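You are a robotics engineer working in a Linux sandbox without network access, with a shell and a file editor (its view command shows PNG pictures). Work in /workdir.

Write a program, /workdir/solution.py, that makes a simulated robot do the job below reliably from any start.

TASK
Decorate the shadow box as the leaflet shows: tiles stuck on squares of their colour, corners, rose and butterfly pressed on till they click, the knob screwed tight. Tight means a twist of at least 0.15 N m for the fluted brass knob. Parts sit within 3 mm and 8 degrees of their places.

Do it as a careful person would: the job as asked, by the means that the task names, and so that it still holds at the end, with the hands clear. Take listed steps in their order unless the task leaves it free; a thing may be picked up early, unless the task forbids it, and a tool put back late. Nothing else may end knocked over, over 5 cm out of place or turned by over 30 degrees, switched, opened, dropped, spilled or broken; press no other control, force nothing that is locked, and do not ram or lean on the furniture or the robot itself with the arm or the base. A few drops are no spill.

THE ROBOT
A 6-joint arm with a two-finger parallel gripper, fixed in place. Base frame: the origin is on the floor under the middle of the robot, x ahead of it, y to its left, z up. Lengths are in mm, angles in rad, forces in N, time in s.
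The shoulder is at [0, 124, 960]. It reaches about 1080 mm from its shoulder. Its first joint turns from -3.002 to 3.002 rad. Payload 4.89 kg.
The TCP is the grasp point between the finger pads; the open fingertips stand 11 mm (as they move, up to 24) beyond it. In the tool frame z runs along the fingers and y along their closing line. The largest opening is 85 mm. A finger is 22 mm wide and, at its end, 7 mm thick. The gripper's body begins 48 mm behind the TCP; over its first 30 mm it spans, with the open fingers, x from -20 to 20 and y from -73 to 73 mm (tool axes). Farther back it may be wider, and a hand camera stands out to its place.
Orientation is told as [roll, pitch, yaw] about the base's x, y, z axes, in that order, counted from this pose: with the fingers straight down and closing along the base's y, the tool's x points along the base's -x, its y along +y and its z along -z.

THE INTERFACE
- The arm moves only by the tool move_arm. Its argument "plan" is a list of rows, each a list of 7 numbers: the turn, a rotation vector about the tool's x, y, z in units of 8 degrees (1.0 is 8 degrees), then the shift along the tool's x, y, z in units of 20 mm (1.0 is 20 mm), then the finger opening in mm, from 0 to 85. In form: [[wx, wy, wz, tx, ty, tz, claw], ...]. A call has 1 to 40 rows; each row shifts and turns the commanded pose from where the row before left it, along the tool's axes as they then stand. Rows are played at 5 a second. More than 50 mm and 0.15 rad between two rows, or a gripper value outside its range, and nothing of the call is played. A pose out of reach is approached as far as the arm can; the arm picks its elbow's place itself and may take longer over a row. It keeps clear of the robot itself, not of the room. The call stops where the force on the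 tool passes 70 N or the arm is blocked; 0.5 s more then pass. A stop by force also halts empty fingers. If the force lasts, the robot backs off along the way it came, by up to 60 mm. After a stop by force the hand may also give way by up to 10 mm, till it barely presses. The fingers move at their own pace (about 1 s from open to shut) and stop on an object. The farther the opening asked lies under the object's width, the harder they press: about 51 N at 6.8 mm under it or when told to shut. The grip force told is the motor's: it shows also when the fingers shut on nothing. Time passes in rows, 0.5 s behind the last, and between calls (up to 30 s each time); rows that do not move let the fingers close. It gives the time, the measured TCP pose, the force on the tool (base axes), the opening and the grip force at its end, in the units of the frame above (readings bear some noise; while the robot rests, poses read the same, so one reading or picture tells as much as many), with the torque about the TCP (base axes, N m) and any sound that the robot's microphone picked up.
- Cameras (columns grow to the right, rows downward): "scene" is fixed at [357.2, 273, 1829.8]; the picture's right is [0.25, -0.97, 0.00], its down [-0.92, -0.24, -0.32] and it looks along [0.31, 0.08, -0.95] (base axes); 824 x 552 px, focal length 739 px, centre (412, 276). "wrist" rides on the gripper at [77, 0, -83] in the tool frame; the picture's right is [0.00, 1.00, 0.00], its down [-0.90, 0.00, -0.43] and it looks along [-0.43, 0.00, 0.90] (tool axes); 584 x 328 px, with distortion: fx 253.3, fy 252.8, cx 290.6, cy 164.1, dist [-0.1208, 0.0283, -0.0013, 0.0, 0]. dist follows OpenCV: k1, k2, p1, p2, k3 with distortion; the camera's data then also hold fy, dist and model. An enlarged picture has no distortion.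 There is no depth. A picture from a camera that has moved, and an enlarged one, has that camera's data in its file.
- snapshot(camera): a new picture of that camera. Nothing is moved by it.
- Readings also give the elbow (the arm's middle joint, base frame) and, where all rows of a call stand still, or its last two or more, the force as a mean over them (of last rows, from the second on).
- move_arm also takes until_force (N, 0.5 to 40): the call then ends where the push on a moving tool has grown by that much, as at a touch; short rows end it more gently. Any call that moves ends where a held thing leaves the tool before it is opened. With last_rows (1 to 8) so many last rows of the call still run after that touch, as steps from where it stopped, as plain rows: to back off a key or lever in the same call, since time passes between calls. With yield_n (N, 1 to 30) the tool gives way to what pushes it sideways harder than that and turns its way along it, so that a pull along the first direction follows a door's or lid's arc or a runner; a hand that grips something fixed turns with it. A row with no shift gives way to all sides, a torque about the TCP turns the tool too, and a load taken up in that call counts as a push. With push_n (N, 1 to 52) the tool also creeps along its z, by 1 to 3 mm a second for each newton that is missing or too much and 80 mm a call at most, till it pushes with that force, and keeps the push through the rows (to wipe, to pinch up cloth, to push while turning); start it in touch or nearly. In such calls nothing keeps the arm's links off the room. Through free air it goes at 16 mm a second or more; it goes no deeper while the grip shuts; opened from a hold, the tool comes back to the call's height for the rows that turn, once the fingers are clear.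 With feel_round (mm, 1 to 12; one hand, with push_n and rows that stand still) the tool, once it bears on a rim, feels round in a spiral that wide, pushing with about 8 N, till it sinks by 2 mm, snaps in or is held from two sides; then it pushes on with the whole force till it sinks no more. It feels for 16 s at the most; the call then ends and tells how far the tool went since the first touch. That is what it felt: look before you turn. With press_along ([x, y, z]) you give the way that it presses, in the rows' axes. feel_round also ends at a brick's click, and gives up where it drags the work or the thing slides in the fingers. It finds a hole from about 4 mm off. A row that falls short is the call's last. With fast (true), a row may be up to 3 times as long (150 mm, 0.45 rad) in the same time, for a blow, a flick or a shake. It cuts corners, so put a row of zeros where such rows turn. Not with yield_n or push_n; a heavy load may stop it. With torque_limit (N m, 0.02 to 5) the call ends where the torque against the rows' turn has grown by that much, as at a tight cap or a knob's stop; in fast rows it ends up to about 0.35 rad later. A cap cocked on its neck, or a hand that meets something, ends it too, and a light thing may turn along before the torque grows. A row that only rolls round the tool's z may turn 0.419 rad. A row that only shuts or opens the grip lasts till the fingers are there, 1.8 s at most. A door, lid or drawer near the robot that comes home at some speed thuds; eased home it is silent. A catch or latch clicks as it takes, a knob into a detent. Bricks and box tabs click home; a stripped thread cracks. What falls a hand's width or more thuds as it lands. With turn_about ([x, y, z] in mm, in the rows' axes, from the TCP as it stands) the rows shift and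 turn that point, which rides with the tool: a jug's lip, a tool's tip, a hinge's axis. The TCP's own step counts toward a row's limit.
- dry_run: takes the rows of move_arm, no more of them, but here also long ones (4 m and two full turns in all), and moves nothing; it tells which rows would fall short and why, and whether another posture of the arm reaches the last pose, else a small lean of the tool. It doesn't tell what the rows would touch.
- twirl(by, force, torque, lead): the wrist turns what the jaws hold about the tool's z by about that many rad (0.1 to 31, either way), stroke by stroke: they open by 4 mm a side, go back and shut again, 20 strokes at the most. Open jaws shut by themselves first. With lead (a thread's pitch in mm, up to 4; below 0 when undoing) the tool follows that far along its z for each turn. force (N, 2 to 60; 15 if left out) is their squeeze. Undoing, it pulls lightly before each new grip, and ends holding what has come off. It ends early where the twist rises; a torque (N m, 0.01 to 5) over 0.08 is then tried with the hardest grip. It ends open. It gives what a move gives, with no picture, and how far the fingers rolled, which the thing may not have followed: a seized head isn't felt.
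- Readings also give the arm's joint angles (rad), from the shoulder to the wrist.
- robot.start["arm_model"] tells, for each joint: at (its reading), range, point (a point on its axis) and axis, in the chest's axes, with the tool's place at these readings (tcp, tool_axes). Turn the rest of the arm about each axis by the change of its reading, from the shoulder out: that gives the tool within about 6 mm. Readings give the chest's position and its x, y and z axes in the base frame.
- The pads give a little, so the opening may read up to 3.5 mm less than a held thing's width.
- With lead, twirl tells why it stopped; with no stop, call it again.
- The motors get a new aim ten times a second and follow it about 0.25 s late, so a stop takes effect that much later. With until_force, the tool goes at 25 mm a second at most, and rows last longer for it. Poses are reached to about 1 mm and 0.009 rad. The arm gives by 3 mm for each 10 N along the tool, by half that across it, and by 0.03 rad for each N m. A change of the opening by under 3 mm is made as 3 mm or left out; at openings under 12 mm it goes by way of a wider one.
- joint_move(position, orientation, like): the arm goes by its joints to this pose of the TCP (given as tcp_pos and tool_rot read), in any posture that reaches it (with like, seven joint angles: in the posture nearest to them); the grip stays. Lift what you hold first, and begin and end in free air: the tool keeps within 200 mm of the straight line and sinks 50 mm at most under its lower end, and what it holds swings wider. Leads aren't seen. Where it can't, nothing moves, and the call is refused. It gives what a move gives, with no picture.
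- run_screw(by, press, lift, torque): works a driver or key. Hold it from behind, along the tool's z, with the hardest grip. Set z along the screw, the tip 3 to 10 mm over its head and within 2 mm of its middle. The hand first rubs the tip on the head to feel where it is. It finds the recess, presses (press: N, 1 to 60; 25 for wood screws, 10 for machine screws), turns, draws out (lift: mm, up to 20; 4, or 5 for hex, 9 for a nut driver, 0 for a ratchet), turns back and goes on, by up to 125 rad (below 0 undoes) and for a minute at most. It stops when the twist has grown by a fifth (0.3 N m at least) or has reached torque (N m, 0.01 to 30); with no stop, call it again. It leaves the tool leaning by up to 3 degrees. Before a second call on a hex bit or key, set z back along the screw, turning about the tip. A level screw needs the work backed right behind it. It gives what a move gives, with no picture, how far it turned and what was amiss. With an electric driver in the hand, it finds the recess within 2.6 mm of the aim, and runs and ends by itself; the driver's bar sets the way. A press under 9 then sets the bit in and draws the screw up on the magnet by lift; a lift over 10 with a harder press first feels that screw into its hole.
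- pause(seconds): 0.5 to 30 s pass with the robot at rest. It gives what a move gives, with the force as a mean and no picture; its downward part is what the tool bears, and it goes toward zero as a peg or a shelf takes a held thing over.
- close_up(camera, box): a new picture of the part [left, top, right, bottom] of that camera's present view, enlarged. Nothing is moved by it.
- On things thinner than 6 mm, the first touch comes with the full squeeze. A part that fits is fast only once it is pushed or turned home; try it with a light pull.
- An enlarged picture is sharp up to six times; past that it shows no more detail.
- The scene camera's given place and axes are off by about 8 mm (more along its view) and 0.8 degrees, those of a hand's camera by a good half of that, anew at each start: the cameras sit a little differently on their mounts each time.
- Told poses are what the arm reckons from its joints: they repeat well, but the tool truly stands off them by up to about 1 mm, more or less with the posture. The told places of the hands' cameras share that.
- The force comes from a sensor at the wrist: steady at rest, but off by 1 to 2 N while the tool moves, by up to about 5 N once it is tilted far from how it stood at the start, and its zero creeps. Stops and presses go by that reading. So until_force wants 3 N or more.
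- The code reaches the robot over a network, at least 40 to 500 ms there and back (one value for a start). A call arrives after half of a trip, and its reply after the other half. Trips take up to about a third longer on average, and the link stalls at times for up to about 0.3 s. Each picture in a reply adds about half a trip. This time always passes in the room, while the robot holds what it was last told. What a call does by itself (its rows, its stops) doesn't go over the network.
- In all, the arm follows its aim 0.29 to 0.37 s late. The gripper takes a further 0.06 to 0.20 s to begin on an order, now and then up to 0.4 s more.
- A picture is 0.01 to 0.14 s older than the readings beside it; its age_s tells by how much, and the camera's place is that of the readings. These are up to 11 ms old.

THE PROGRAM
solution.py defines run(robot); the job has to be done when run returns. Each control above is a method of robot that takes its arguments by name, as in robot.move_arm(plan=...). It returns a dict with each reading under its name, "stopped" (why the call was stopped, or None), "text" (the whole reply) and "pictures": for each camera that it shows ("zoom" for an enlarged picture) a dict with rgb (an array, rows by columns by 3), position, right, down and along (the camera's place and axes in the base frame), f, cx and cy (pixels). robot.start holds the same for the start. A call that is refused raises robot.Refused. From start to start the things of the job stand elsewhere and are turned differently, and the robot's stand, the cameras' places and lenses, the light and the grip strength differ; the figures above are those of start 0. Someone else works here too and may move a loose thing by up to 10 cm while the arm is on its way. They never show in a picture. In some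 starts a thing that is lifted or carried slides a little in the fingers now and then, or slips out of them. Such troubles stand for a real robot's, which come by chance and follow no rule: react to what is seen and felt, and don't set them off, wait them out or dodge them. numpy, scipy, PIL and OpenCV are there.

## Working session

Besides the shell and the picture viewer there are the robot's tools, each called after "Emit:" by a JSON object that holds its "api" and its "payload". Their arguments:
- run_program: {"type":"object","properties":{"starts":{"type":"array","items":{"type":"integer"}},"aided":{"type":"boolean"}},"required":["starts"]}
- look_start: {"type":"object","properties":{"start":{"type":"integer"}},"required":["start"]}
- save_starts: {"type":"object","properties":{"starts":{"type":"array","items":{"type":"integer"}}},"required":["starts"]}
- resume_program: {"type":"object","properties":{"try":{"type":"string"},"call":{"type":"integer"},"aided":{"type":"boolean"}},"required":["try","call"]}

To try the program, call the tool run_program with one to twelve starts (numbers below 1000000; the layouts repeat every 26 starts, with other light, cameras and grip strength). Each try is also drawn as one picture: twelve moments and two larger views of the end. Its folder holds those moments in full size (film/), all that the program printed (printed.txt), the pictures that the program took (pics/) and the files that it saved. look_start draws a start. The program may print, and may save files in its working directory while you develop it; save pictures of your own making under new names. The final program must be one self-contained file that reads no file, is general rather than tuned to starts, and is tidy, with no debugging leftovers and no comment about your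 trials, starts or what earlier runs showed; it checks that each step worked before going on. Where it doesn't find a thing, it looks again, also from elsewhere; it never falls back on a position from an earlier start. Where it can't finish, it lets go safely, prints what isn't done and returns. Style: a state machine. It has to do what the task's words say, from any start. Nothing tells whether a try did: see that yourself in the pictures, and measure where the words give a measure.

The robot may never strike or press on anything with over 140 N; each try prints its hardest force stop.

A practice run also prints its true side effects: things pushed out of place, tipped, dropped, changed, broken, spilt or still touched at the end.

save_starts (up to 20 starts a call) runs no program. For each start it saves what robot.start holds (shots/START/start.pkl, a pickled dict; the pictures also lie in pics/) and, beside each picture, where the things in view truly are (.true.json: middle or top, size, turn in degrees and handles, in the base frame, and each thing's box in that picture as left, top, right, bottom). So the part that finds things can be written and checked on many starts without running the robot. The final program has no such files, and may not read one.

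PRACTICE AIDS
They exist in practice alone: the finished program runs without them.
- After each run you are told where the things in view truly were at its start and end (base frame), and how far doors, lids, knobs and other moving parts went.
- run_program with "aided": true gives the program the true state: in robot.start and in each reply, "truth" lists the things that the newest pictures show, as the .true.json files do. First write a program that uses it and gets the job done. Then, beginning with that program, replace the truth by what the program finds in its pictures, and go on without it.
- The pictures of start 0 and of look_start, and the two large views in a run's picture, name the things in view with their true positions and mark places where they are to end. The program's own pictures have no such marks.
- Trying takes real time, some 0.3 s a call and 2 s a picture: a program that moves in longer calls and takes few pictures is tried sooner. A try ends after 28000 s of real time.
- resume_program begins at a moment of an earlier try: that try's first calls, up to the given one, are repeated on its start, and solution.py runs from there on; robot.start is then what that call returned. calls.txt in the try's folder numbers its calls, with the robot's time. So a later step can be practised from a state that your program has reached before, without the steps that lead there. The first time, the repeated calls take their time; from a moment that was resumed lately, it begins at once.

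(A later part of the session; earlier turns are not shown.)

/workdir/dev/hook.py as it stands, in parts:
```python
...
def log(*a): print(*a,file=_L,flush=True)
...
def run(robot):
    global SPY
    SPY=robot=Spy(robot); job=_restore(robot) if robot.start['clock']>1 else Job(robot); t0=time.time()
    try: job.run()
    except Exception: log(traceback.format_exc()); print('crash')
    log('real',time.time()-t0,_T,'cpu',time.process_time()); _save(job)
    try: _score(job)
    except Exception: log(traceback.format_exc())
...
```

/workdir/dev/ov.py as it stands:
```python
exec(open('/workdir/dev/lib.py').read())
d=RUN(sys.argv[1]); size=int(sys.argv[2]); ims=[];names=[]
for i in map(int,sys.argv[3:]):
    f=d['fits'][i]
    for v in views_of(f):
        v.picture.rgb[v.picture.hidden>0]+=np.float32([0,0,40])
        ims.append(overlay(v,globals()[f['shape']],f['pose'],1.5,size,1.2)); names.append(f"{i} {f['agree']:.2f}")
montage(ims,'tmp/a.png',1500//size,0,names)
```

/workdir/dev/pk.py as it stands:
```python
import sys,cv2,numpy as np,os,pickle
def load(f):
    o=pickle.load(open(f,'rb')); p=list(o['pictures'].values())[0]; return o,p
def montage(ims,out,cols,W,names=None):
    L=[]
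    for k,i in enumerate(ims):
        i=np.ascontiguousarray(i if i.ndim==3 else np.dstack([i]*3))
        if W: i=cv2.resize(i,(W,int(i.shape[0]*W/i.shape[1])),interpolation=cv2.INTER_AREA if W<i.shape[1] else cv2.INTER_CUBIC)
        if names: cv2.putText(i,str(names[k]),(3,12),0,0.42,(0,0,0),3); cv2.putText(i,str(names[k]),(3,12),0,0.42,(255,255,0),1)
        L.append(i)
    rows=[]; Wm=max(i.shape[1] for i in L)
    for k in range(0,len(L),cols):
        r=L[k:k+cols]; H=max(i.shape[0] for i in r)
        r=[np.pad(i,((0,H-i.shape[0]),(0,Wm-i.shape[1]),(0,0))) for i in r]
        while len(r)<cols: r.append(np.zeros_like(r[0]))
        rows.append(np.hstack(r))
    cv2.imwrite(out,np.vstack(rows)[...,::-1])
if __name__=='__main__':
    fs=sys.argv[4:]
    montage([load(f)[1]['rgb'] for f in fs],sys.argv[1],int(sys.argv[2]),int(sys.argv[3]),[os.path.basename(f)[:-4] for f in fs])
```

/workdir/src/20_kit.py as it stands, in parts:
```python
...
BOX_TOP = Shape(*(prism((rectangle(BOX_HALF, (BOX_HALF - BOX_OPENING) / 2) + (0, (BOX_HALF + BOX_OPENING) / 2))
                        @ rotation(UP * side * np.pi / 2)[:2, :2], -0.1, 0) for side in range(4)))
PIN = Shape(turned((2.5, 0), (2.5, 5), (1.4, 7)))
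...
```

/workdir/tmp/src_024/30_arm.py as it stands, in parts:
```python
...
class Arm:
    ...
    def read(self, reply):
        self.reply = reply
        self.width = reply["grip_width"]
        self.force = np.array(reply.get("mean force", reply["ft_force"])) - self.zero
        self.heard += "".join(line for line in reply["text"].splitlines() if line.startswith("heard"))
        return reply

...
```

Emit:
{"api": "run_program", "payload": {"starts": [130,132,133,136,137,142], "aided": true}}

```text
start 130: the program ran to its end; ended at 410 s after 201 calls; force stops 0; side effects: none; picture: runs/025_start130/film.png
truly, at the start (base frame, mm): gessoed shadow box middle [673.0, 339.0, 758.0], turned -92.0 degrees; teal pearl tile middle [536.0, 57.0, 734.0], turned -75.0 degrees; pink pearl tile middle [779.0, 154.0, 743.0], turned 111.0 degrees; teal pearl tile middle [611.0, 66.0, 743.0], turned 127.0 degrees; pink pearl tile middle [810.0, -17.0, 743.0], turned -69.0 degrees; teal pearl tile middle [790.0, 66.0, 743.0], turned -69.0 degrees; pink pearl tile middle [614.0, 10.0, 743.0], turned 95.0 degrees; teal pearl tile middle [679.0, 167.0, 743.0], turned 75.0 degrees; pink pearl tile middle [788.0, 110.0, 743.0], turned 36.0 degrees; teal pearl tile middle [674.0, 81.0, 743.0], turned 56.0 degrees; pink pearl tile middle [768.0, -45.0, 738.0], turned 151.0 degrees; filigree corner middle [615.0, 559.0, 744.0], turned -60.0 degrees; filigree corner middle [606.0, 664.0, 744.0], turned 151.0 degrees; filigree corner middle [741.0, 772.0, 736.0], turned -137.0 degrees; filigree corner middle [559.0, 753.0, 737.0], turned 26.0 degrees; brass keyhole trim middle [795.0, 630.0, 742.0], turned -90.0 degrees
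truly, at the end (base frame, mm): gessoed shadow box middle [673.0, 339.0, 758.0], turned -92.0 degrees; teal pearl tile middle [536.0, 57.0, 734.0], turned -75.0 degrees; pink pearl tile middle [778.0, 155.0, 743.0], turned 111.0 degrees; teal pearl tile middle [611.0, 66.0, 743.0], turned 127.0 degrees; pink pearl tile middle [810.0, -16.0, 743.0], turned -69.0 degrees; teal pearl tile middle [677.0, 443.0, 771.0], turned -92.0 degrees; pink pearl tile middle [614.0, 10.0, 743.0], turned 95.0 degrees; teal pearl tile middle [678.0, 168.0, 743.0], turned 75.0 degrees; pink pearl tile middle [645.0, 444.0, 770.0], turned -2.0 degrees; teal pearl tile middle [674.0, 81.0, 743.0], turned 56.0 degrees; pink pearl tile middle [767.0, -45.0, 738.0], turned 149.0 degrees; filigree corner middle [615.0, 559.0, 744.0], turned -60.0 degrees; filigree corner middle [606.0, 664.0, 744.0], turned 151.0 degrees; filigree corner middle [741.0, 772.0, 736.0], turned -137.0 degrees; filigree corner middle [559.0, 753.0, 737.0], turned 27.0 degrees; brass keyhole trim middle [514.0, 425.0, 734.0], turned -104.0 degrees
CHECK: the pink tile does not sit in its place
AIM: forced drop
LAY_DOWN: there is no room to lay the keyhole trim down
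RECOVER: there is no room to lay the keyhole trim down
RECOVER: there is no room to lay the keyhole trim down
RECOVER: there is no room to lay the keyhole trim down
RECOVER: there is no room to lay the keyhole trim down
RECOVER: there is no room to lay the keyhole trim down
RECOVER: there is no room to lay the keyhole trim down
RECOVER: there is no room to lay the keyhole trim down
RECOVER: there is no room to lay the keyhole trim down
RECOVER: there is no room to lay the keyhole trim down
RECOVER: there is no room to lay the keyhole trim down
RECOVER: there is no room to lay the keyhole trim down
RECOVER: there is no room to lay the keyhole trim down
RECOVER: there is no room to lay the keyhole trim down
RECOVER: there is no room to lay the keyhole trim down
RECOVER: there is no room to lay the keyhole trim down
RECOVER: there is no room to lay the keyhole trim down
RECOVER: there is no room to lay the keyhole trim down
RECOVER: there is no room to lay the keyhole trim down
RECOVER: there is no room to lay the keyhole trim down
RECOVER: there is no room to lay the keyhole trim down
Not done: keyhole trim, knob, rose, butterfly.
SCORE ['keyh 279.0/12/180']

start 132: the program ran to its end; ended at 773 s after 392 calls; force stops 0; side effects: none; picture: runs/025_start132/film.png
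truly, at the start (base frame, mm): gessoed shadow box middle [563.0, 370.0, 758.0], turned -87.0 degrees; teal pearl tile middle [638.0, 115.0, 743.0], turned -120.0 degrees; pink pearl tile middle [679.0, 162.0, 743.0], turned 87.0 degrees; teal pearl tile middle [750.0, 77.0, 734.0], turned -108.0 degrees; pink pearl tile middle [699.0, 101.0, 743.0], turned -107.0 degrees; teal pearl tile middle [466.0, -11.0, 743.0], turned -14.0 degrees; pink pearl tile middle [691.0, -4.0, 743.0], turned -69.0 degrees; teal pearl tile middle [557.0, 183.0, 739.0], turned 154.0 degrees; pink pearl tile middle [444.0, 150.0, 740.0], turned 0.0 degrees; teal pearl tile middle [599.0, -28.0, 743.0], turned -134.0 degrees; pink pearl tile middle [701.0, 59.0, 743.0], turned 164.0 degrees; filigree corner middle [630.0, 782.0, 736.0], turned 45.0 degrees; filigree corner middle [562.0, 696.0, 744.0], turned 96.0 degrees; filigree corner middle [428.0, 562.0, 740.0], turned 173.0 degrees; filigree corner middle [500.0, 609.0, 744.0], turned -168.0 degrees; brass keyhole trim middle [757.0, 664.0, 739.0], turned 144.0 degrees
truly, at the end (base frame, mm): gessoed shadow box middle [563.0, 371.0, 758.0], turned -87.0 degrees; teal pearl tile middle [571.0, 491.0, 777.0], turned 86.0 degrees; pink pearl tile middle [679.0, 162.0, 743.0], turned 87.0 degrees; teal pearl tile middle [564.0, 618.0, 742.0], turned -88.0 degrees; pink pearl tile middle [528.0, 473.0, 771.0], turned -178.0 degrees; teal pearl tile middle [466.0, -11.0, 743.0], turned -14.0 degrees; pink pearl tile middle [691.0, -4.0, 743.0], turned -69.0 degrees; teal pearl tile middle [557.0, 184.0, 739.0], turned 155.0 degrees; pink pearl tile middle [444.0, 150.0, 740.0], turned 0.0 degrees; teal pearl tile middle [624.0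, 582.0, 743.0], turned -88.0 degrees; pink pearl tile middle [701.0, 59.0, 743.0], turned 164.0 degrees; filigree corner middle [630.0, 782.0, 736.0], turned 45.0 degrees; filigree corner middle [562.0, 697.0, 744.0], turned 96.0 degrees; filigree corner middle [428.0, 562.0, 740.0], turned 173.0 degrees; filigree corner middle [500.0, 609.0, 744.0], turned -168.0 degrees; brass keyhole trim middle [757.0, 665.0, 739.0], turned 143.0 degrees
CHECK: the pink tile does not sit in its place
AIM: forced drop
FASTEN: the arm did not get there (it fell short)
RECOVER: the arm did not get there (it fell short)
FASTEN: the arm did not get there (it fell short)
RECOVER: the arm did not get there (it fell short)
FASTEN: the arm did not get there (it fell short)
RECOVER: the arm did not get there (it fell short)
FASTEN: the arm did not get there (it fell short)
RECOVER: the arm did not get there (it fell short)
FASTEN: the arm did not get there (it fell short)
RECOVER: the arm did not get there (it fell short)
FASTEN: the arm did not get there (it fell short)
RECOVER: the arm did not get there (it fell short)
FASTEN: the arm did not get there (it fell short)
RECOVER: the arm did not get there (it fell short)
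FASTEN: the arm did not get there (it fell short)
RECOVER: the arm did not get there (it fell short)
FASTEN: the arm did not get there (it fell short)
RECOVER: the arm did not get there (it fell short)
FASTEN: the arm did not get there (it fell short)
RECOVER: the arm did not get there (it fell short)
Not done: teal tile, keyhole trim, knob, rose, butterfly.
SCORE ['teal 22.7/7/90', 'keyh 304.1/130/6']

start 133: the program ran to its end; ended at 577 s after 231 calls; force stops 0; side effects: none; picture: runs/025_start133/film.png
truly, at the start (base frame, mm): gessoed shadow box middle [620.0, 356.0, 758.0], turned -86.0 degrees; teal pearl tile middle [738.0, 121.0, 743.0], turned -102.0 degrees; pink pearl tile middle [714.0, 182.0, 739.0], turned -117.0 degrees; teal pearl tile middle [791.0, -6.0, 734.0], turned 91.0 degrees; pink pearl tile middle [522.0, 16.0, 743.0], turned -151.0 degrees; teal pearl tile middle [660.0, -40.0, 739.0], turned -114.0 degrees; pink pearl tile middle [605.0, 70.0, 743.0], turned 47.0 degrees; teal pearl tile middle [650.0, 122.0, 743.0], turned -90.0 degrees; pink pearl tile middle [646.0, 185.0, 738.0], turned 48.0 degrees; teal pearl tile middle [653.0, 20.0, 743.0], turned 162.0 degrees; pink pearl tile middle [792.0, 95.0, 739.0], turned -157.0 degrees; filigree corner middle [659.0, 556.0, 744.0], turned -158.0 degrees; filigree corner middle [539.0, 627.0, 744.0], turned 0.0 degrees; filigree corner middle [593.0, 699.0, 744.0], turned 90.0 degrees; filigree corner middle [566.0, 788.0, 736.0], turned -22.0 degrees; brass keyhole trim middle [789.0, 699.0, 741.0], turned 167.0 degrees
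truly, at the end (base frame, mm): gessoed shadow box middle [620.0, 356.0, 758.0], turned -86.0 degrees; teal pearl tile middle [613.0, 459.0, 770.0], turned -87.0 degrees; pink pearl tile middle [714.0, 182.0, 739.0], turned -116.0 degrees; teal pearl tile middle [791.0, -6.0, 734.0], turned 91.0 degrees; pink pearl tile middle [522.0, 16.0, 743.0], turned -151.0 degrees; teal pearl tile middle [660.0, -40.0, 739.0], turned -115.0 degrees; pink pearl tile middle [605.0, 70.0, 743.0], turned 47.0 degrees; teal pearl tile middle [650.0, 122.0, 743.0], turned -90.0 degrees; pink pearl tile middle [646.0, 185.0, 738.0], turned 48.0 degrees; teal pearl tile middle [653.0, 20.0, 743.0], turned 162.0 degrees; pink pearl tile middle [583.0, 457.0, 771.0], turned -176.0 degrees; filigree corner middle [659.0, 556.0, 744.0], turned -158.0 degrees; filigree corner middle [539.0, 627.0, 744.0], turned 0.0 degrees; filigree corner middle [593.0, 699.0, 744.0], turned 90.0 degrees; filigree corner middle [566.0, 788.0, 736.0], turned -22.0 degrees; brass keyhole trim middle [625.0, 468.0, 779.0], turned 165.0 degrees
CHECK: the pink tile does not sit in its place
AIM: forced drop
LAY_DOWN: there is no room to lay the keyhole trim down
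RECOVER: there is no room to lay the keyhole trim down
RECOVER: there is no room to lay the keyhole trim down
RECOVER: there is no room to lay the keyhole trim down
RECOVER: there is no room to lay the keyhole trim down
RECOVER: there is no room to lay the keyhole trim down
RECOVER: there is no room to lay the keyhole trim down
RECOVER: there is no room to lay the keyhole trim down
RECOVER: there is no room to lay the keyhole trim down
RECOVER: there is no room to lay the keyhole trim down
RECOVER: there is no room to lay the keyhole trim down
RECOVER: there is no room to lay the keyhole trim down
RECOVER: there is no room to lay the keyhole trim down
RECOVER: there is no room to lay the keyhole trim down
RECOVER: there is no room to lay the keyhole trim down
RECOVER: there is no room to lay the keyhole trim down
RECOVER: there is no room to lay the keyhole trim down
RECOVER: there is no room to lay the keyhole trim down
RECOVER: there is no room to lay the keyhole trim down
RECOVER: there is no room to lay the keyhole trim down
RECOVER: there is no room to lay the keyhole trim down
Not done: keyhole trim, knob, rose, butterfly.
SCORE ['keyh 143.8/109/9']

start 136: the program did not end by itself; ended at 28411 s after 16035 calls; force stops 2, the hardest at 70 N; side effects: none; picture: runs/025_start136/film.png
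truly, at the start (base frame, mm): gessoed shadow box middle [672.0, 355.0, 758.0], turned -90.0 degrees; teal pearl tile middle [570.0, 161.0, 743.0], turned -64.0 degrees; pink pearl tile middle [745.0, 180.0, 739.0], turned 119.0 degrees; teal pearl tile middle [793.0, 49.0, 743.0], turned -57.0 degrees; pink pearl tile middle [801.0, -28.0, 743.0], turned -137.0 degrees; teal pearl tile middle [751.0, -44.0, 734.0], turned -77.0 degrees; pink pearl tile middle [692.0, -11.0, 743.0], turned 125.0 degrees; teal pearl tile middle [551.0, 16.0, 743.0], turned 147.0 degrees; pink pearl tile middle [678.0, 167.0, 742.0], turned -90.0 degrees; teal pearl tile middle [847.0, 93.0, 734.0], turned 171.0 degrees; pink pearl tile middle [595.0, -14.0, 743.0], turned -127.0 degrees; filigree corner middle [561.0, 753.0, 741.0], turned -20.0 degrees; filigree corner middle [589.0, 627.0, 744.0], turned 0.0 degrees; filigree corner middle [698.0, 790.0, 736.0], turned 56.0 degrees; filigree corner middle [573.0, 556.0, 744.0], turned -54.0 degrees; brass keyhole trim middle [846.0, 690.0, 740.0], turned -33.0 degrees
truly, at the end (base frame, mm): gessoed shadow box middle [671.0, 356.0, 758.0], turned -90.0 degrees; teal pearl tile middle [570.0, 161.0, 743.0], turned -64.0 degrees; pink pearl tile middle [655.0, 621.0, 752.0], turned -180.0 degrees; pink pearl tile middle [650.0, 618.0, 742.0], turned -93.0 degrees; teal pearl tile middle [551.0, 16.0, 743.0], turned 147.0 degrees; pink pearl tile middle [641.0, 460.0, 771.0], turned -90.0 degrees; teal pearl tile middle [672.0, 459.0, 771.0], turned 180.0 degrees; pink pearl tile middle [595.0, -14.0, 743.0], turned -126.0 degrees; filigree corner middle [552.0, 776.0, 736.0], turned 16.0 degrees; filigree corner middle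 [591.0, 630.0, 744.0], turned 0.0 degrees; filigree corner middle [698.0, 790.0, 736.0], turned 56.0 degrees; filigree corner middle [575.0, 559.0, 744.0], turned -54.0 degrees; brass keyhole trim middle [775.0, 355.0, 770.0], turned -90.0 degrees; resin rose middle [651.0, 568.0, 746.0], turned 99.0 degrees; ornament board middle [692.0, 634.0, 734.0], turned -90.0 degrees; shadow box leaflet middle [927.0, 350.0, 863.0], turned -90.0 degrees
CHECK: the teal tile does not sit in its place
AIM: forced drop
FASTEN: the pink tile does not go down to its seat
PICK: the keyhole trim is not where it was
AIM: forced drop
AIM: forced drop
FASTEN: the rose does not go down to its seat
FASTEN: the rose does not go down to its seat
FASTEN: the rose does not go down to its seat
FASTEN: the arm did not get there (stopped in row 4: the force on the tool passed its limit at 70 N (the readings are from after the stop); the commanded pose is now the measured one)
FASTEN: the rose does not go down to its seat
FASTEN: the rose does not go down to its seat

start 137: the program did not end by itself; ended at 31220 s after 15177 calls; force stops 0; side effects: sb knob is still touched; picture: runs/025_start137/film.png
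truly, at the start (base frame, mm): gessoed shadow box middle [542.0, -301.0, 758.0], turned -136.0 degrees; teal pearl tile middle [338.0, -366.0, 738.0], turned -117.0 degrees; pink pearl tile middle [499.0, -623.0, 734.0], turned -54.0 degrees; teal pearl tile middle [200.0, -547.0, 739.0], turned 177.0 degrees; pink pearl tile middle [323.0, -600.0, 743.0], turned -143.0 degrees; teal pearl tile middle [335.0, -479.0, 743.0], turned 104.0 degrees; pink pearl tile middle [318.0, -662.0, 734.0], turned -55.0 degrees; teal pearl tile middle [481.0, -517.0, 741.0], turned -74.0 degrees; pink pearl tile middle [427.0, -484.0, 743.0], turned -131.0 degrees; teal pearl tile middle [248.0, -582.0, 740.0], turned 23.0 degrees; pink pearl tile middle [266.0, -485.0, 743.0], turned -167.0 degrees; filigree corner middle [715.0, 0.0, 744.0], turned -11.0 degrees; filigree corner middle [604.0, -91.0, 742.0], turned -55.0 degrees; filigree corner middle [830.0, -11.0, 736.0], turned -24.0 degrees; filigree corner middle [711.0, -127.0, 744.0], turned 135.0 degrees; brass keyhole trim middle [831.0, -223.0, 742.0], turned -135.0 degrees
truly, at the end (base frame, mm): gessoed shadow box middle [542.0, -301.0, 758.0], turned -136.0 degrees; teal pearl tile middle [338.0, -366.0, 738.0], turned -117.0 degrees; pink pearl tile middle [595.0, -209.0, 771.0], turned -136.0 degrees; teal pearl tile middle [200.0, -547.0, 739.0], turned 177.0 degrees; pink pearl tile middle [323.0, -600.0, 743.0], turned -143.0 degrees; teal pearl tile middle [335.0, -479.0, 743.0], turned 104.0 degrees; pink pearl tile middle [318.0, -662.0, 734.0], turned -55.0 degrees; teal pearl tile middle [616.0, -231.0, 770.0], turned -136.0 degrees; pink pearl tile middle [427.0, -484.0, 743.0], turned -131.0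 degrees; teal pearl tile middle [248.0, -582.0, 740.0], turned 23.0 degrees; pink pearl tile middle [266.0, -485.0, 743.0], turned -167.0 degrees; filigree corner middle [715.0, 0.0, 744.0], turned -11.0 degrees; filigree corner middle [604.0, -91.0, 742.0], turned -55.0 degrees; filigree corner middle [830.0, -11.0, 736.0], turned -24.0 degrees; filigree corner middle [711.0, -127.0, 744.0], turned 135.0 degrees; brass keyhole trim middle [613.0, -377.0, 770.0], turned -136.0 degrees
CHECK: the pink tile does not sit in its place
AIM: forced drop
PICK: the knob is not where it was
LOCATE: no knob lies where one seemed to
LOCATE: no knob lies where one seemed to
LOCATE: no knob lies where one seemed to
LOCATE: no knob lies where one seemed to
LOCATE: no knob lies where one seemed to
LOCATE: no knob lies where one seemed to
LOCATE: no knob lies where one seemed to

start 142: the program ran to its end; ended at 716 s after 258 calls; force stops 0; side effects: none; picture: runs/025_start142/film.png
truly, at the start (base frame, mm): gessoed shadow box middle [570.0, 409.0, 758.0], turned -7.0 degrees; teal pearl tile middle [611.0, 230.0, 739.0], turned -140.0 degrees; pink pearl tile middle [698.0, 232.0, 739.0], turned 12.0 degrees; teal pearl tile middle [653.0, 23.0, 743.0], turned 14.0 degrees; pink pearl tile middle [728.0, 64.0, 743.0], turned -18.0 degrees; teal pearl tile middle [611.0, 51.0, 743.0], turned 94.0 degrees; pink pearl tile middle [604.0, 118.0, 743.0], turned -117.0 degrees; teal pearl tile middle [464.0, 178.0, 743.0], turned -119.0 degrees; pink pearl tile middle [678.0, 162.0, 743.0], turned -69.0 degrees; teal pearl tile middle [705.0, 13.0, 740.0], turned -103.0 degrees; pink pearl tile middle [495.0, 34.0, 743.0], turned 162.0 degrees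; filigree corner middle [617.0, 840.0, 736.0], turned -3.0 degrees; filigree corner middle [467.0, 725.0, 744.0], turned 170.0 degrees; filigree corner middle [454.0, 636.0, 746.0], turned -50.0 degrees; filigree corner middle [543.0, 663.0, 744.0], turned 180.0 degrees; brass keyhole trim middle [782.0, 743.0, 734.0], turned 141.0 degrees
truly, at the end (base frame, mm): gessoed shadow box middle [570.0, 409.0, 758.0], turned -7.0 degrees; teal pearl tile middle [611.0, 230.0, 739.0], turned -141.0 degrees; pink pearl tile middle [698.0, 232.0, 739.0], turned 12.0 degrees; teal pearl tile middle [653.0, 23.0, 743.0], turned 14.0 degrees; pink pearl tile middle [728.0, 64.0, 743.0], turned -18.0 degrees; teal pearl tile middle [611.0, 51.0, 743.0], turned 94.0 degrees; pink pearl tile middle [604.0, 118.0, 743.0], turned -117.0 degrees; teal pearl tile middle [464.0, 178.0, 743.0], turned -119.0 degrees; pink pearl tile middle [464.0, 392.0, 770.0], turned -97.0 degrees; teal pearl tile middle [468.0, 421.0, 771.0], turned 173.0 degrees; pink pearl tile middle [495.0, 34.0, 743.0], turned 162.0 degrees; filigree corner middle [617.0, 840.0, 736.0], turned -3.0 degrees; filigree corner middle [467.0, 725.0, 744.0], turned 170.0 degrees; filigree corner middle [454.0, 636.0, 746.0], turned -50.0 degrees; filigree corner middle [543.0, 663.0, 744.0], turned 180.0 degrees; brass keyhole trim middle [778.0, 664.0, 734.0], turned 141.0 degrees
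CHECK: the pink tile does not sit in its place
AIM: forced drop
LOCATE: no keyhole trim lies where one seemed to
LOCATE: no keyhole trim lies where one seemed to
LOCATE: no keyhole trim lies where one seemed to
LOCATE: no keyhole trim lies where one seemed to
No keyhole trim is to be found.
Not done: keyhole trim, knob, rose, butterfly.
SCORE ['keyh 250.4/-148/0']
```

```bash
cd /workdir; df -h . | tail -1; du -sh runs/025*; ls runs/025_start136 runs/025_start137; for s in 136 137; do echo == $s; tail -14 runs/025_start$s/log.txt | cut -c1-190; done
```

```text
/dev/vda        252G  4.7G   77G   6% /
30M	runs/025_start130
59M	runs/025_start132
33M	runs/025_start133
871M	runs/025_start136
699M	runs/025_start137
36M	runs/025_start142
runs/025_start136:
calls.txt
film
film.png
log.txt
pics
printed.txt
solution.py

runs/025_start137:
calls.txt
film
film.png
log.txt
pics
printed.txt
solution.py
== 136
   locate[2015] #16000 rose agree 0.77 [652.8 570.3 744.5] yaw -1 tilt 9.3 
   grasp lean 0 tooltilt 9 roll 0.1 slack 147
   fit[2016] #16002 ROSE_SHAPE agree 0.98 d(tool) [ 0.13  0.11 -0.  ] [0. 0. 0.] 
   took w 32.7 [-0.5   0.   24.99]
  LAY_DOWN #16011 
LOCATE #16015 rose
   locate[2017] #16019 rose agree 0.72 [653.3 571.5 743.8] yaw -1 tilt 12.0 
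   grasp lean 0 tooltilt 12 roll 0.1 slack 157
   fit[2018] #16021 ROSE_SHAPE agree 0.90 d(tool) [-0.21 -0.55  0.  ] [-0.  0.  0.] 
   took w 34.3 [ 0.19  0.   24.73]
  LAY_DOWN #16026 
LOCATE #16030 rose
   locate[2019] #16034 rose agree 0.70 [652.8 569.4 745.5] yaw 1 tilt 6.7 
   grasp lean 0 tooltilt 7 roll 0.1 slack 132
== 137
   took w 29.7 [ 0.41  0.   36.07]
  LAY_DOWN #15144 
LOCATE #15148 knob
   locate[1912] #15152 knob agree 0.67 [880.4 -57.4 721.8] yaw 13 tilt 14.3 
   grasp lean 5 tooltilt 9 roll -0.4 slack 56
   fit[1913] #15154 KNOB_SHAPE agree 0.62 d(tool) [-0.59  0.66  0.05] [-0. -0. -0.] 
   took w 29.7 [ 1.86  0.   34.88]
  LAY_DOWN #15161 
LOCATE #15165 knob
   locate[1914] #15169 knob agree 0.68 [880.5 -56.3 721.7] yaw 15 tilt 13.8 
   grasp lean 0 tooltilt 14 roll -0.4 slack 36
   fit[1915] #15171 KNOB_SHAPE agree 0.72 d(tool) [-0.59  0.29  0.  ] [ 0. -0.  0.] 
   took w 29.7 [-0.04  0.   35.76]
  LAY_DOWN #15176 
```

```bash
cd /workdir; for s in 136 137; do ls runs/025_start$s/pics | awk -F_ '$1>900' | (cd runs/025_start$s/pics; xargs rm -f); done; cat > dev/brief.sh <<'E'
# brief.sh RUN from to
sed -n "${2:-1},${3:-400}p" /workdir/runs/$1/log.txt | grep -v "survey #\|BOX_TOP\|PIN agree\|  bear \|boards\|calibrate" | sed 's/d(tool)//; s/ agree//; s/_SHAPE//; s/  */ /g; s/Setback//; s/| truth d/|/' | cut -c1-${4:-140}
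E
sh dev/brief.sh 025_start137 8 125 | grep -v "^ AIM\|^ FASTEN\|^ PRESS\|TILE"
```

```text
LOCATE #25 pink tile
 locate[0] #29 pink tile 0.99 [ 499.5 -623.6 729.6] yaw 35 tilt 0.0 | [ 0.49 -0.58 0.12] yaw 89.4 tilt 0
 DRAG #29 
 drag tooltilt 26 [ -0. -25. 0.] to [ 499.49 -648.58 729.62] yaw 35 -> 35
 #35 move_arm {'push_n': 5.0, 'press_along': [0.20943782636787733, -0.3825823135912386, 0.8998703074407302]} z764.2 F [0.4, 1.1, 3.7] M [-0.
LOCATE #36 pink tile
 locate[1] #40 pink tile 0.91 [ 500.1 -638. 730.5] yaw 36 tilt 0.0 | [ 0.08 -1. 0.99] yaw 89.6 tilt 0
 grasp lean 10 tooltilt 10 roll -1.8 slack 150
 took w 22.1 [ 3.24 0. 27. ]
 put_on [-0. 0.3 1.03] F [-0.41 0.4 5.44]
 press_on -0.42
 FORCED check
 !! check ('the pink tile does not sit in its place') w 70.0
 RECOVER #72 
LOCATE #72 pink tile
 locate[9] #76 pink tile 0.88 [ 595.2 -209.3 766.1] yaw 44 tilt 0.0 | [ 0.15 -1.26 -0.37] yaw 179.8 tilt 0
 grasp lean 0 tooltilt 0 roll 0.2 slack 352
 took w 22.1 [ 0.52 0. 25.13]
 put_on [-0.4 0.06 0.67] F [-1.16 0.87 4.6 ]
 press_on -0.49
LOCATE #108 teal tile
 locate[17] #112 teal tile 0.96 [ 479. -519.6 737.2] yaw 10 tilt 26.6 | [-0.54 -1.26 0.26] yaw 83.8 tilt 27
 grasp lean 5 tooltilt 22 roll -1.2 slack 273
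 took w 22.1 [ 1.66 0. 26.51]
 FORCED dropteal tile
 !! aim ('forced drop') w 11.9
 RECOVER #122 
LOCATE #126 teal tile
 locate[19] #130 teal tile 0.98 [ 631.3 -244.2 766.5] yaw 42 tilt 0.0 | [ 0.26 -0.18 1.03] yaw 179.4 tilt 0
 grasp lean 0 tooltilt 0 roll 0.2 slack 305
 took w 22.1 [-0.16 0. 25.94]
 put_on [ 0.06 -0.42 1.07] F [-0.89 0.38 4.63]
 press_on -0.30
LOCATE #163 keyhole trim
 locate[27] #167 keyhole trim 0.99 [ 830.6 -223.5 738. ] yaw 45 tilt 0.0 | [-0.37 -0.54 -0.98] yaw -180.0 tilt 0
 grasp lean 0 tooltilt 0 roll -1.2 slack 124
 fit[28] #169 TRIM 0.99 [-0.05 0.25 -0. ] [0. 0. 0.] | [-0.51 -0.33 -0.98] yaw -0.0 tilt 0
 took w 30.0 [-0.58 0. 25.29]
 fit[31] #180 TRIM 0.97 [-1.26 0.05 -0. ] [0. 0. 0.] | [ 0.31 -0.22 -0.55] yaw -0.3 tilt 0
 fit[32] #180 TRIM 0.98 [-1.33 0.04 0.16] [0. 0. 0.] | [ 0.36 -0.18 -0.71] yaw -0.3 tilt 0
 put_on [0.32 0.51 0.39] F [-0.57 1.23 6.08]
 fit[34] #192 TRIM 0.99 [-0.08 -0.48 0. ] [-0. -0. -0.] | [-0.47 0.33 -1.44] yaw -0.4 tilt 0
LOCATE #192 knob
 locate[35] #196 knob 0.87 [895.6 -81.3 729.7] yaw 11 tilt 0.0 
 grasp lean 0 tooltilt 0 roll 0.1 slack 87
 fit[36] #198 KNOB 0.00 [0. 0. 0.] [0. 0. 0.] 
 !! pick ('the knob is not where it was') w 38.9
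 RECOVER #198 
LOCATE #202 knob
 locate[37] #206 knob 0.67 [876.9 -3.7 723.3] yaw 11 tilt 14.7 
 grasp lean 0 tooltilt 15 roll -0.7 slack 168
 fit[38] #208 KNOB 0.54 [ 0.91 0.2 -0. ] [0. 0. 0.] 
 took w 29.0 [-0.05 0. 34.77]
 LAY_DOWN #213 
LOCATE #217 knob
 locate[39] #221 knob 0.64 [897.3 -64. 723.5] yaw 15 tilt 23.9 
 grasp lean 0 tooltilt 24 roll -0.5 slack 188
 fit[40] #223 KNOB 0.55 [ 0.52 0.53 -0. ] [ 0. -0. 0.] 
 took w 30.0 [ 0.24 0. 35.47]
 LAY_DOWN #228 
LOCATE #232 knob
 locate[41] #236 knob 0.68 [894. -63.8 723.4] yaw 15 tilt 23.7 
 grasp lean 0 tooltilt 24 roll -0.5 slack 191
 fit[42] #238 KNOB 0.58 [0.52 0.79 0. ] [-0. 0. 0.] 
 took w 30.0 [ 0.53 0. 35.29]
 LAY_DOWN #244 
LOCATE #248 knob
 locate[43] #252 knob 0.68 [891.7 -65.1 722.9] yaw 8 tilt 15.0 
 grasp lean 0 tooltilt 15 roll -0.4 slack 160
 fit[44] #254 KNOB 0.59 [ 0.85 0.65 -0.01] [-0. -0. -0.] 
 took w 29.7 [-0.48 0. 35.11]
 LAY_DOWN #262 
LOCATE #266 knob
```

```bash
cd /workdir; cat > dev/pics.py <<'E'
exec(open('/workdir/dev/lib.py').read())
size=int(sys.argv[1]); ims=[];names=[]
for a in sys.argv[2:]:
    r,idx=a.split(':')
    for i in idx.split(','):
        im=cv2.imread(glob.glob(f'/workdir/runs/{r}/pics/{int(i):03d}_*.png')[0])[...,::-1]; h,w=im.shape[:2]
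        ims.append(cv2.resize(np.ascontiguousarray(im[:,(w-h)//2:(w+h)//2]),(size,size),interpolation=cv2.INTER_AREA)); names.append(f'{r[-3:]} {i}')
montage(ims,'tmp/a.png',1500//size,0,names)
E
sh dev/brief.sh 025_start136 1 330 110 | grep -v "^ AIM\|^ FASTEN\|^ PRESS\| fit\[\|took\|press_on\|grasp\|^LOCATE\|RECOVER\|push_n" | cut -c1-120 | head -84
```

```text
 FIND_BOX #0 
 SURVEY #17 
 locate[0] #29 teal tile 0.99 [848.9 94. 729.9] yaw 81 tilt 0.0 | [1.91 0.98 0.37] yaw -90.1 tilt 0
 DRAG #29 
 drag tooltilt 0 [ -0. -45. 0.] to [848.91 48.98 729.87] yaw 81 -> 81
 locate[1] #40 teal tile 0.99 [848.7 65.7 730.1] yaw 81 tilt 0.0 | [1.74 0.69 0.62] yaw -90.2 tilt 0
 put_on [-0.31 -0.07 0.1 ] F [-1.08 -0.72 6.12]
 FORCED check
 !! check ('the teal tile does not sit in its place') w 69.9
 locate[9] #78 teal tile 0.98 [673.2 459.4 766.3] yaw 0 tilt 0.0 | [ 1.25 0.41 -0.2 ] yaw -179.7 tilt 0
 put_on [0.25 0.47 0.81] F [-1.46 -0.81 6.1 ]
 locate[17] #117 pink tile 1.00 [803. -27.3 737.9] yaw 43 tilt 0.0 | [ 1.97 0.7 -0.62] yaw 179.8 tilt 0
 FORCED droppink tile
 !! aim ('forced drop') w 11.9
 locate[19] #139 pink tile 1.00 [747.5 178.9 735. ] yaw 26 tilt 19.1 | [2.44 0.35 0.25] yaw -92.9 tilt 20
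 !! fasten ('the pink tile does not go down to its seat') w 21.9
 LAY_DOWN #165 
 locate[24] #175 pink tile 1.00 [679.9 168. 737.4] yaw 0 tilt 0.0 | [ 1.92 0.96 -0.08] yaw 89.3 tilt 0
 put_on [ 0.27 0.17 -0.12] F [-1.48 -0.39 6.06]
 locate[32] #212 keyhole trim 0.95 [847.6 690.8 737.1] yaw -33 tilt 6.6 | [1.93 0.78 0.08] yaw 0.2 tilt 7
 DRAG #212 
 drag tooltilt 34 [-35. -60.62 0. ] to [819.5 664.4 737.1] yaw -33 -> 10
 locate[33] #223 keyhole trim 0.91 [824.3 648.1 738.8] yaw -26 tilt 0.0 | [ 1.32 0.13 -0.22] yaw -0.4 tilt 0
 DRAG #223 
 drag tooltilt 17 [-22.5 -38.97 0. ] to [806.77 632.43 738.78] yaw -26 -> 2
 locate[34] #234 keyhole trim 0.93 [810.1 622.1 738.5] yaw -22 tilt 0.0 | [ 2.09 1.11 -0.47] yaw -0.4 tilt 0
 LAY_DOWN #241 
 locate[36] #249 keyhole trim 0.78 [668.9 90.4 738.4] yaw 158 tilt 0.0 | [ 1.89 0.36 -1.59] yaw 179.6 tilt 0
 !! pick ('the keyhole trim is not where it was') w 38.9
 locate[38] #259 keyhole trim 0.85 [698.2 37.1 738.7] yaw 157 tilt 0.0 | [ 2.2 0.06 -1.35] yaw -179.8 tilt 0
 put_on [-0.05 -1.25 0.15] F [-0.2 -0.9 5.21]
 locate[46] #288 knob 0.90 [671.5 559.1 738.2] yaw 16 tilt 0.0 
 put_on [ 0.75 -0.12 5.78] F [-0.8 -0.06 3.53]
 #317 twirl {'by': 18.84955592153876, 'lead': np.float64(1.0), 'force': 20, 'torque': 0.25} z813.7 F [0.63, -0
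 #318 twirl {'by': 18.84955592153876, 'lead': np.float64(1.0), 'force': 20, 'torque': 0.25} z810.5 F [0.63, -1
 #319 twirl {'by': 18.84955592153876, 'lead': np.float64(1.0), 'force': 20, 'torque': 0.25} z809.8 F [1.33, -1
 locate[53] #335 butterfly 0.91 [663.7 675.8 738.4] yaw 131 tilt 0.0 
 FORCED dropbutterfly
 !! aim ('forced drop') w 4.1
 locate[55] #353 butterfly 0.84 [692.5 341.2 750.4] yaw -65 tilt 35.3 | [ 19.23 -10.7 -2.09] yaw 25.4 tilt 0
 LAY_DOWN #361 
 locate[57] #369 butterfly 0.90 [667.2 125.9 738.1] yaw -61 tilt 0.0 
 #392 move_arm {} z784.8 F [0.19, -2.91, 6.06] M [0.19, 0.18, 0.04] w 14.0 heard: snap
 put_on [ 0.71 -0.25 -1.15] F [-0.43 -0.86 5.7 ]
 locate[65] #404 rose 0.68 [733.1 603.1 739.7] yaw -1 tilt 0.0 
 FORCED droprose
 !! aim ('forced drop') w 23.5
 locate[67] #422 rose 0.88 [676.6 406.4 743.3] yaw 14 tilt 5.5 
 LAY_DOWN #430 
 locate[69] #438 rose 0.72 [666.6 572.3 743.3] yaw -3 tilt 12.6 
 LAY_DOWN #445 
 locate[71] #453 rose 0.76 [664.1 569.8 744.2] yaw -0 tilt 10.5 
 LAY_DOWN #460 
 locate[73] #468 rose 0.74 [665. 569.9 744.7] yaw -3 tilt 9.7 
 LAY_DOWN #476 
 locate[75] #484 rose 0.73 [665.4 571.3 743.8] yaw -1 tilt 11.5 
 LAY_DOWN #493 
 locate[77] #501 rose 0.77 [665.3 570.2 744.8] yaw -3 tilt 9.3 
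 LAY_DOWN #512 
 locate[79] #520 rose 0.82 [665.2 570.4 745. ] yaw -5 tilt 9.8 
 LAY_DOWN #531 
 locate[81] #539 rose 0.76 [665.7 570.6 744.1] yaw -3 tilt 11.1 
 LAY_DOWN #546 
 locate[83] #554 rose 0.77 [664.7 570.6 744.3] yaw -1 tilt 10.7 
 LAY_DOWN #561 
 locate[85] #569 rose 0.79 [664.9 569.1 745.3] yaw 0 tilt 5.8 
 LAY_DOWN #576 
 locate[87] #584 rose 0.76 [666.6 571.2 744.2] yaw -3 tilt 11.1 
 LAY_DOWN #595 
 locate[89] #603 rose 0.80 [664.7 569.5 745.4] yaw 0 tilt 5.5 
 LAY_DOWN #614 
 locate[91] #622 rose 0.77 [666.3 571.5 744.1] yaw -2 tilt 11.1 
 LAY_DOWN #629 
 locate[93] #637 rose 0.71 [664.9 570.2 744.7] yaw 1 tilt 9.2 
 LAY_DOWN #648 
 locate[95] #656 rose 0.74 [665.6 570.8 744.6] yaw 0 tilt 9.2 
 LAY_DOWN #663 
 locate[97] #671 rose 0.77 [665.3 570.9 744.2] yaw -1 tilt 10.1 
 LAY_DOWN #682 
 locate[99] #690 rose 0.75 [664.8 571.2 744.3] yaw -1 tilt 10.9 
 LAY_DOWN #698 
 locate[101] #706 rose 0.78 [665.5 569.8 744.5] yaw -1 tilt 9.6 
 LAY_DOWN #713 
 locate[103] #721 rose 0.77 [665.2 570.4 744.1] yaw -5 tilt 11.0 
```

```bash
cd /workdir; python3 dev/pics.py 250 025_start137:196,204,206,208,221,223 025_start136:404,422,436,438,440,126
```

```text
Traceback (most recent call last):
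  File "/workdir/dev/pics.py", line 6, in <module>
    im=cv2.imread(glob.glob(f'/workdir/runs/{r}/pics/{int(i):03d}_*.png')[0])[...,::-1]; h,w=im.shape[:2]
                  ~~~~~~~~~~~~~~~~~~~~~~~~~~~~~~~~~~~~~~~~~~~~~~~~~~~~~~~^^^
IndexError: list index out of range
```

View /workdir/tmp/a.png

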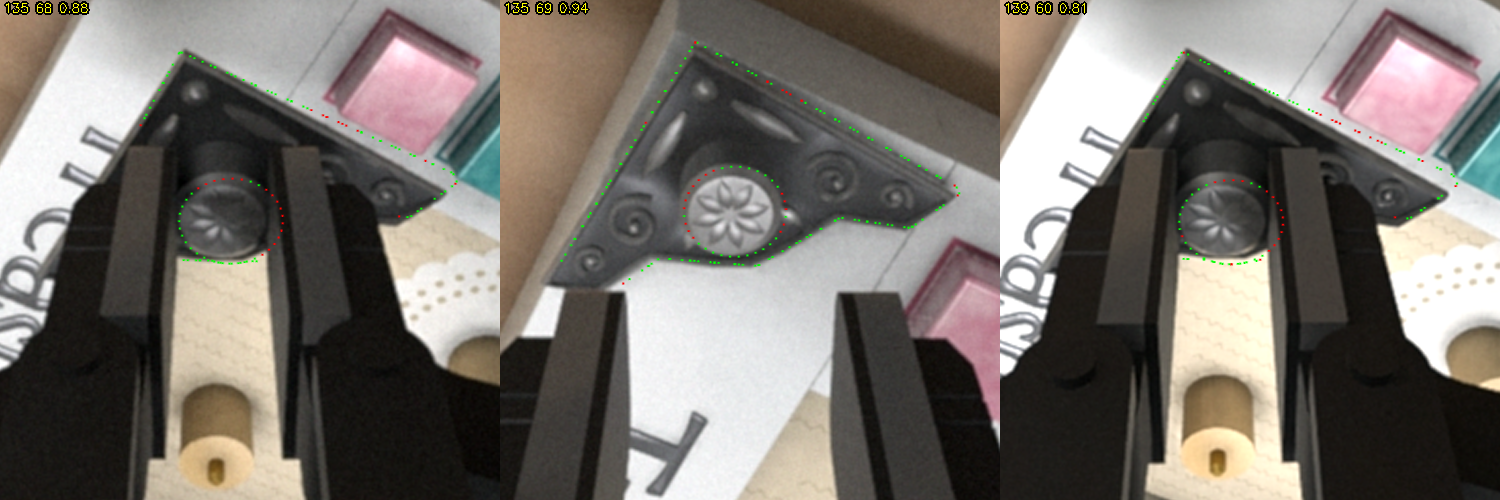

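```bash
cd /workdir; for s in 136 137; do ls runs/025_start$s/pics | grep png | tr '\n' ' ' | cut -c1-300; echo; ls runs/025_start$s/pics | wc -l; du -sh runs/025_start$s; ls runs/025_start$s/film | tr '\n' ' '; done; ls runs/025_start132/pics | grep -c png
```

```text
000_scene.png 000_wrist.png 001_scene.png 003_zoom.png 006_zoom.png 008_zoom.png 011_zoom.png 013_zoom.png 016_zoom.png 019_zoom.png 021_zoom.png 024_zoom.png 027_zoom.png 030_zoom.png 033_zoom.png 036_zoom.png 038_zoom.png 051_zoom.png 054_zoom.png 056_zoom.png 066_zoom.png 067_zoom.png 095_zoom.pn

342
58M	runs/025_start136
00_0s.png 01_251s.png 02_1068s.png 03_3022s.png 04_4568s.png 05_6902s.png 06_9397s.png 07_11539s.png 08_14170s.png 09_19284s.png 10_23686s.png 11_28411s.png 000_scene.png 000_wrist.png 001_scene.png 003_zoom.png 006_zoom.png 008_zoom.png 011_zoom.png 013_zoom.png 016_zoom.png 019_zoom.png 021_zoom.png 024_zoom.png 027_zoom.png 030_zoom.png 033_zoom.png 036_zoom.png 038_zoom.png 051_zoom.png 054_zoom.png 056_zoom.png 065_zoom.png 066_zoom.png 091_zoom.pn

348
50M	runs/025_start137
00_0s.png 01_281s.png 02_1586s.png 03_2954s.png 04_4468s.png 05_8297s.png 06_10195s.png 07_13884s.png 08_17050s.png 09_20935s.png 10_28500s.png 11_31220s.png 99
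```

```bash
cd /workdir; cat >> dev/lib.py <<'E'
def picfile(r,call):
    calls=[int(l.split()[0]) for l in open(f'/workdir/runs/{r}/calls.txt') if 'close_up' in l]
    files=sorted(glob.glob(f'/workdir/runs/{r}/pics/*_zoom.png'),key=lambda f:int(f.split('/')[-1].split('_')[0]))
    return files[int(np.argmin(abs(np.array(calls)-int(call))))]
E
sed -i "s#glob.glob(f'/workdir/runs/{r}/pics/{int(i):03d}_\*.png')\[0\]#picfile(r,i)#" dev/pics.py; python3 dev/pics.py 250 025_start137:196,204,206,208,221,223 025_start136:404,422,436,438,440,135
```

```text
(no output)
```

View /workdir/tmp/a.png

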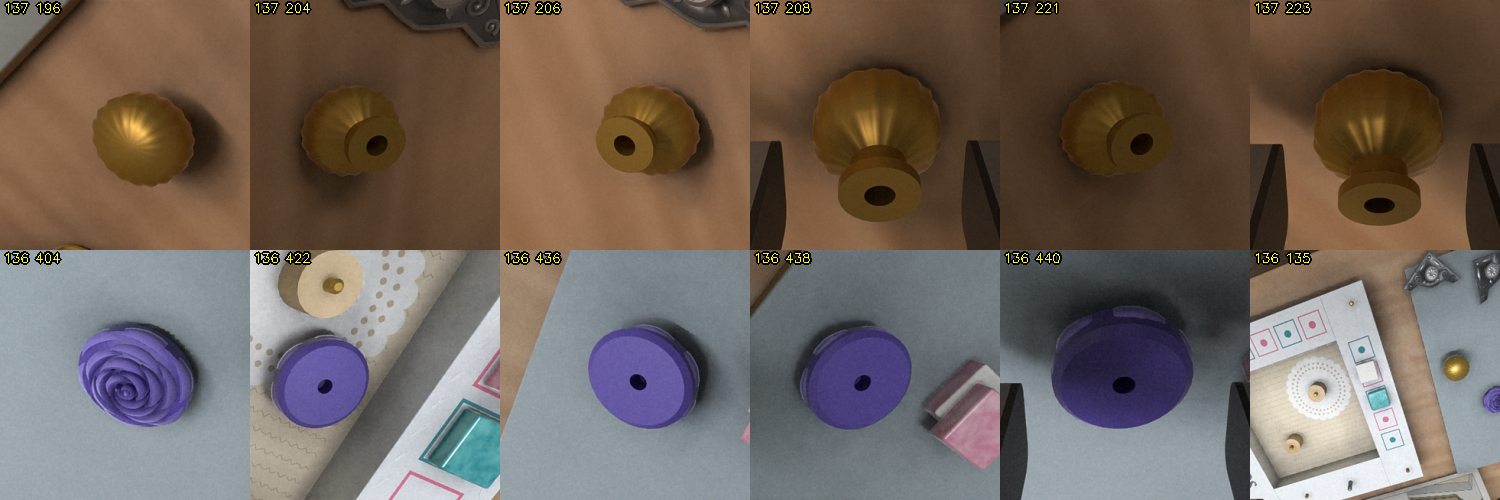

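```bash
cd /workdir; sh dev/brief.sh 025_start142 | grep "locate.*keyhole\|drag \|push_n" | cut -c1-130; python3 - <<'E'
import re,subprocess
L=open('/workdir/runs/025_start142/log.txt').read(); ii=re.findall(r'locate\[(\d+)\] #\d+ keyhole',L)
subprocess.run(['python3','dev/ov.py','025_start142','250']+ii[-4:-1])
E
```

```text
 locate[26] #151 keyhole trim 0.88 [784.1 743.8 731.4] yaw 141 tilt 0.0 | [2.13 0.76 0.43] yaw 0.0 tilt 0
 drag tooltilt 34 [ -0. -70. 0.] to [792.41 718.9 731.43] yaw 141 -> -162
 #157 move_arm {'push_n': 5.0, 'press_along': [0.5580217904413886, -0.07375707864184472, 0.8265419376793943]} z765.4 F [-0.2, 1.6,
 locate[27] #162 keyhole trim 0.14 [771. 678.9 759.1] yaw 138 tilt 40.0 
 !! locate ('no keyhole trim lies where one seemed to') w 85.3
 locate[28] #170 keyhole trim 0.71 [782.9 674.4 731.8] yaw 141 tilt 0.0 | [1.89 0.4 0.81] yaw 0.1 tilt 0
 drag tooltilt 26 [-12.5 -21.65 0. ] to [777.92 665.89 731.81] yaw 141 -> 159
 #177 move_arm {'push_n': 5.0, 'press_along': [0.42865179925812347, -0.059585723943867214, 0.9015027323834678]} z765.8 F [1.9, 1.6
 locate[29] #182 keyhole trim 0.56 [779.1 664.3 731.4] yaw 141 tilt 0.0 | [1.13 0.26 0.37] yaw 0.1 tilt 0
 !! locate ('no keyhole trim lies where one seemed to') w 85.3
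 locate[30] #190 keyhole trim 0.56 [779.4 664.5 731.3] yaw 141 tilt 0.0 | [1.38 0.49 0.31] yaw 0.1 tilt 0
 !! locate ('no keyhole trim lies where one seemed to') w 85.3
 locate[31] #198 keyhole trim 0.55 [778.9 664.4 731.6] yaw 141 tilt 0.0 | [0.93 0.4 0.56] yaw 0.1 tilt 0
 !! locate ('no keyhole trim lies where one seemed to') w 85.3
```

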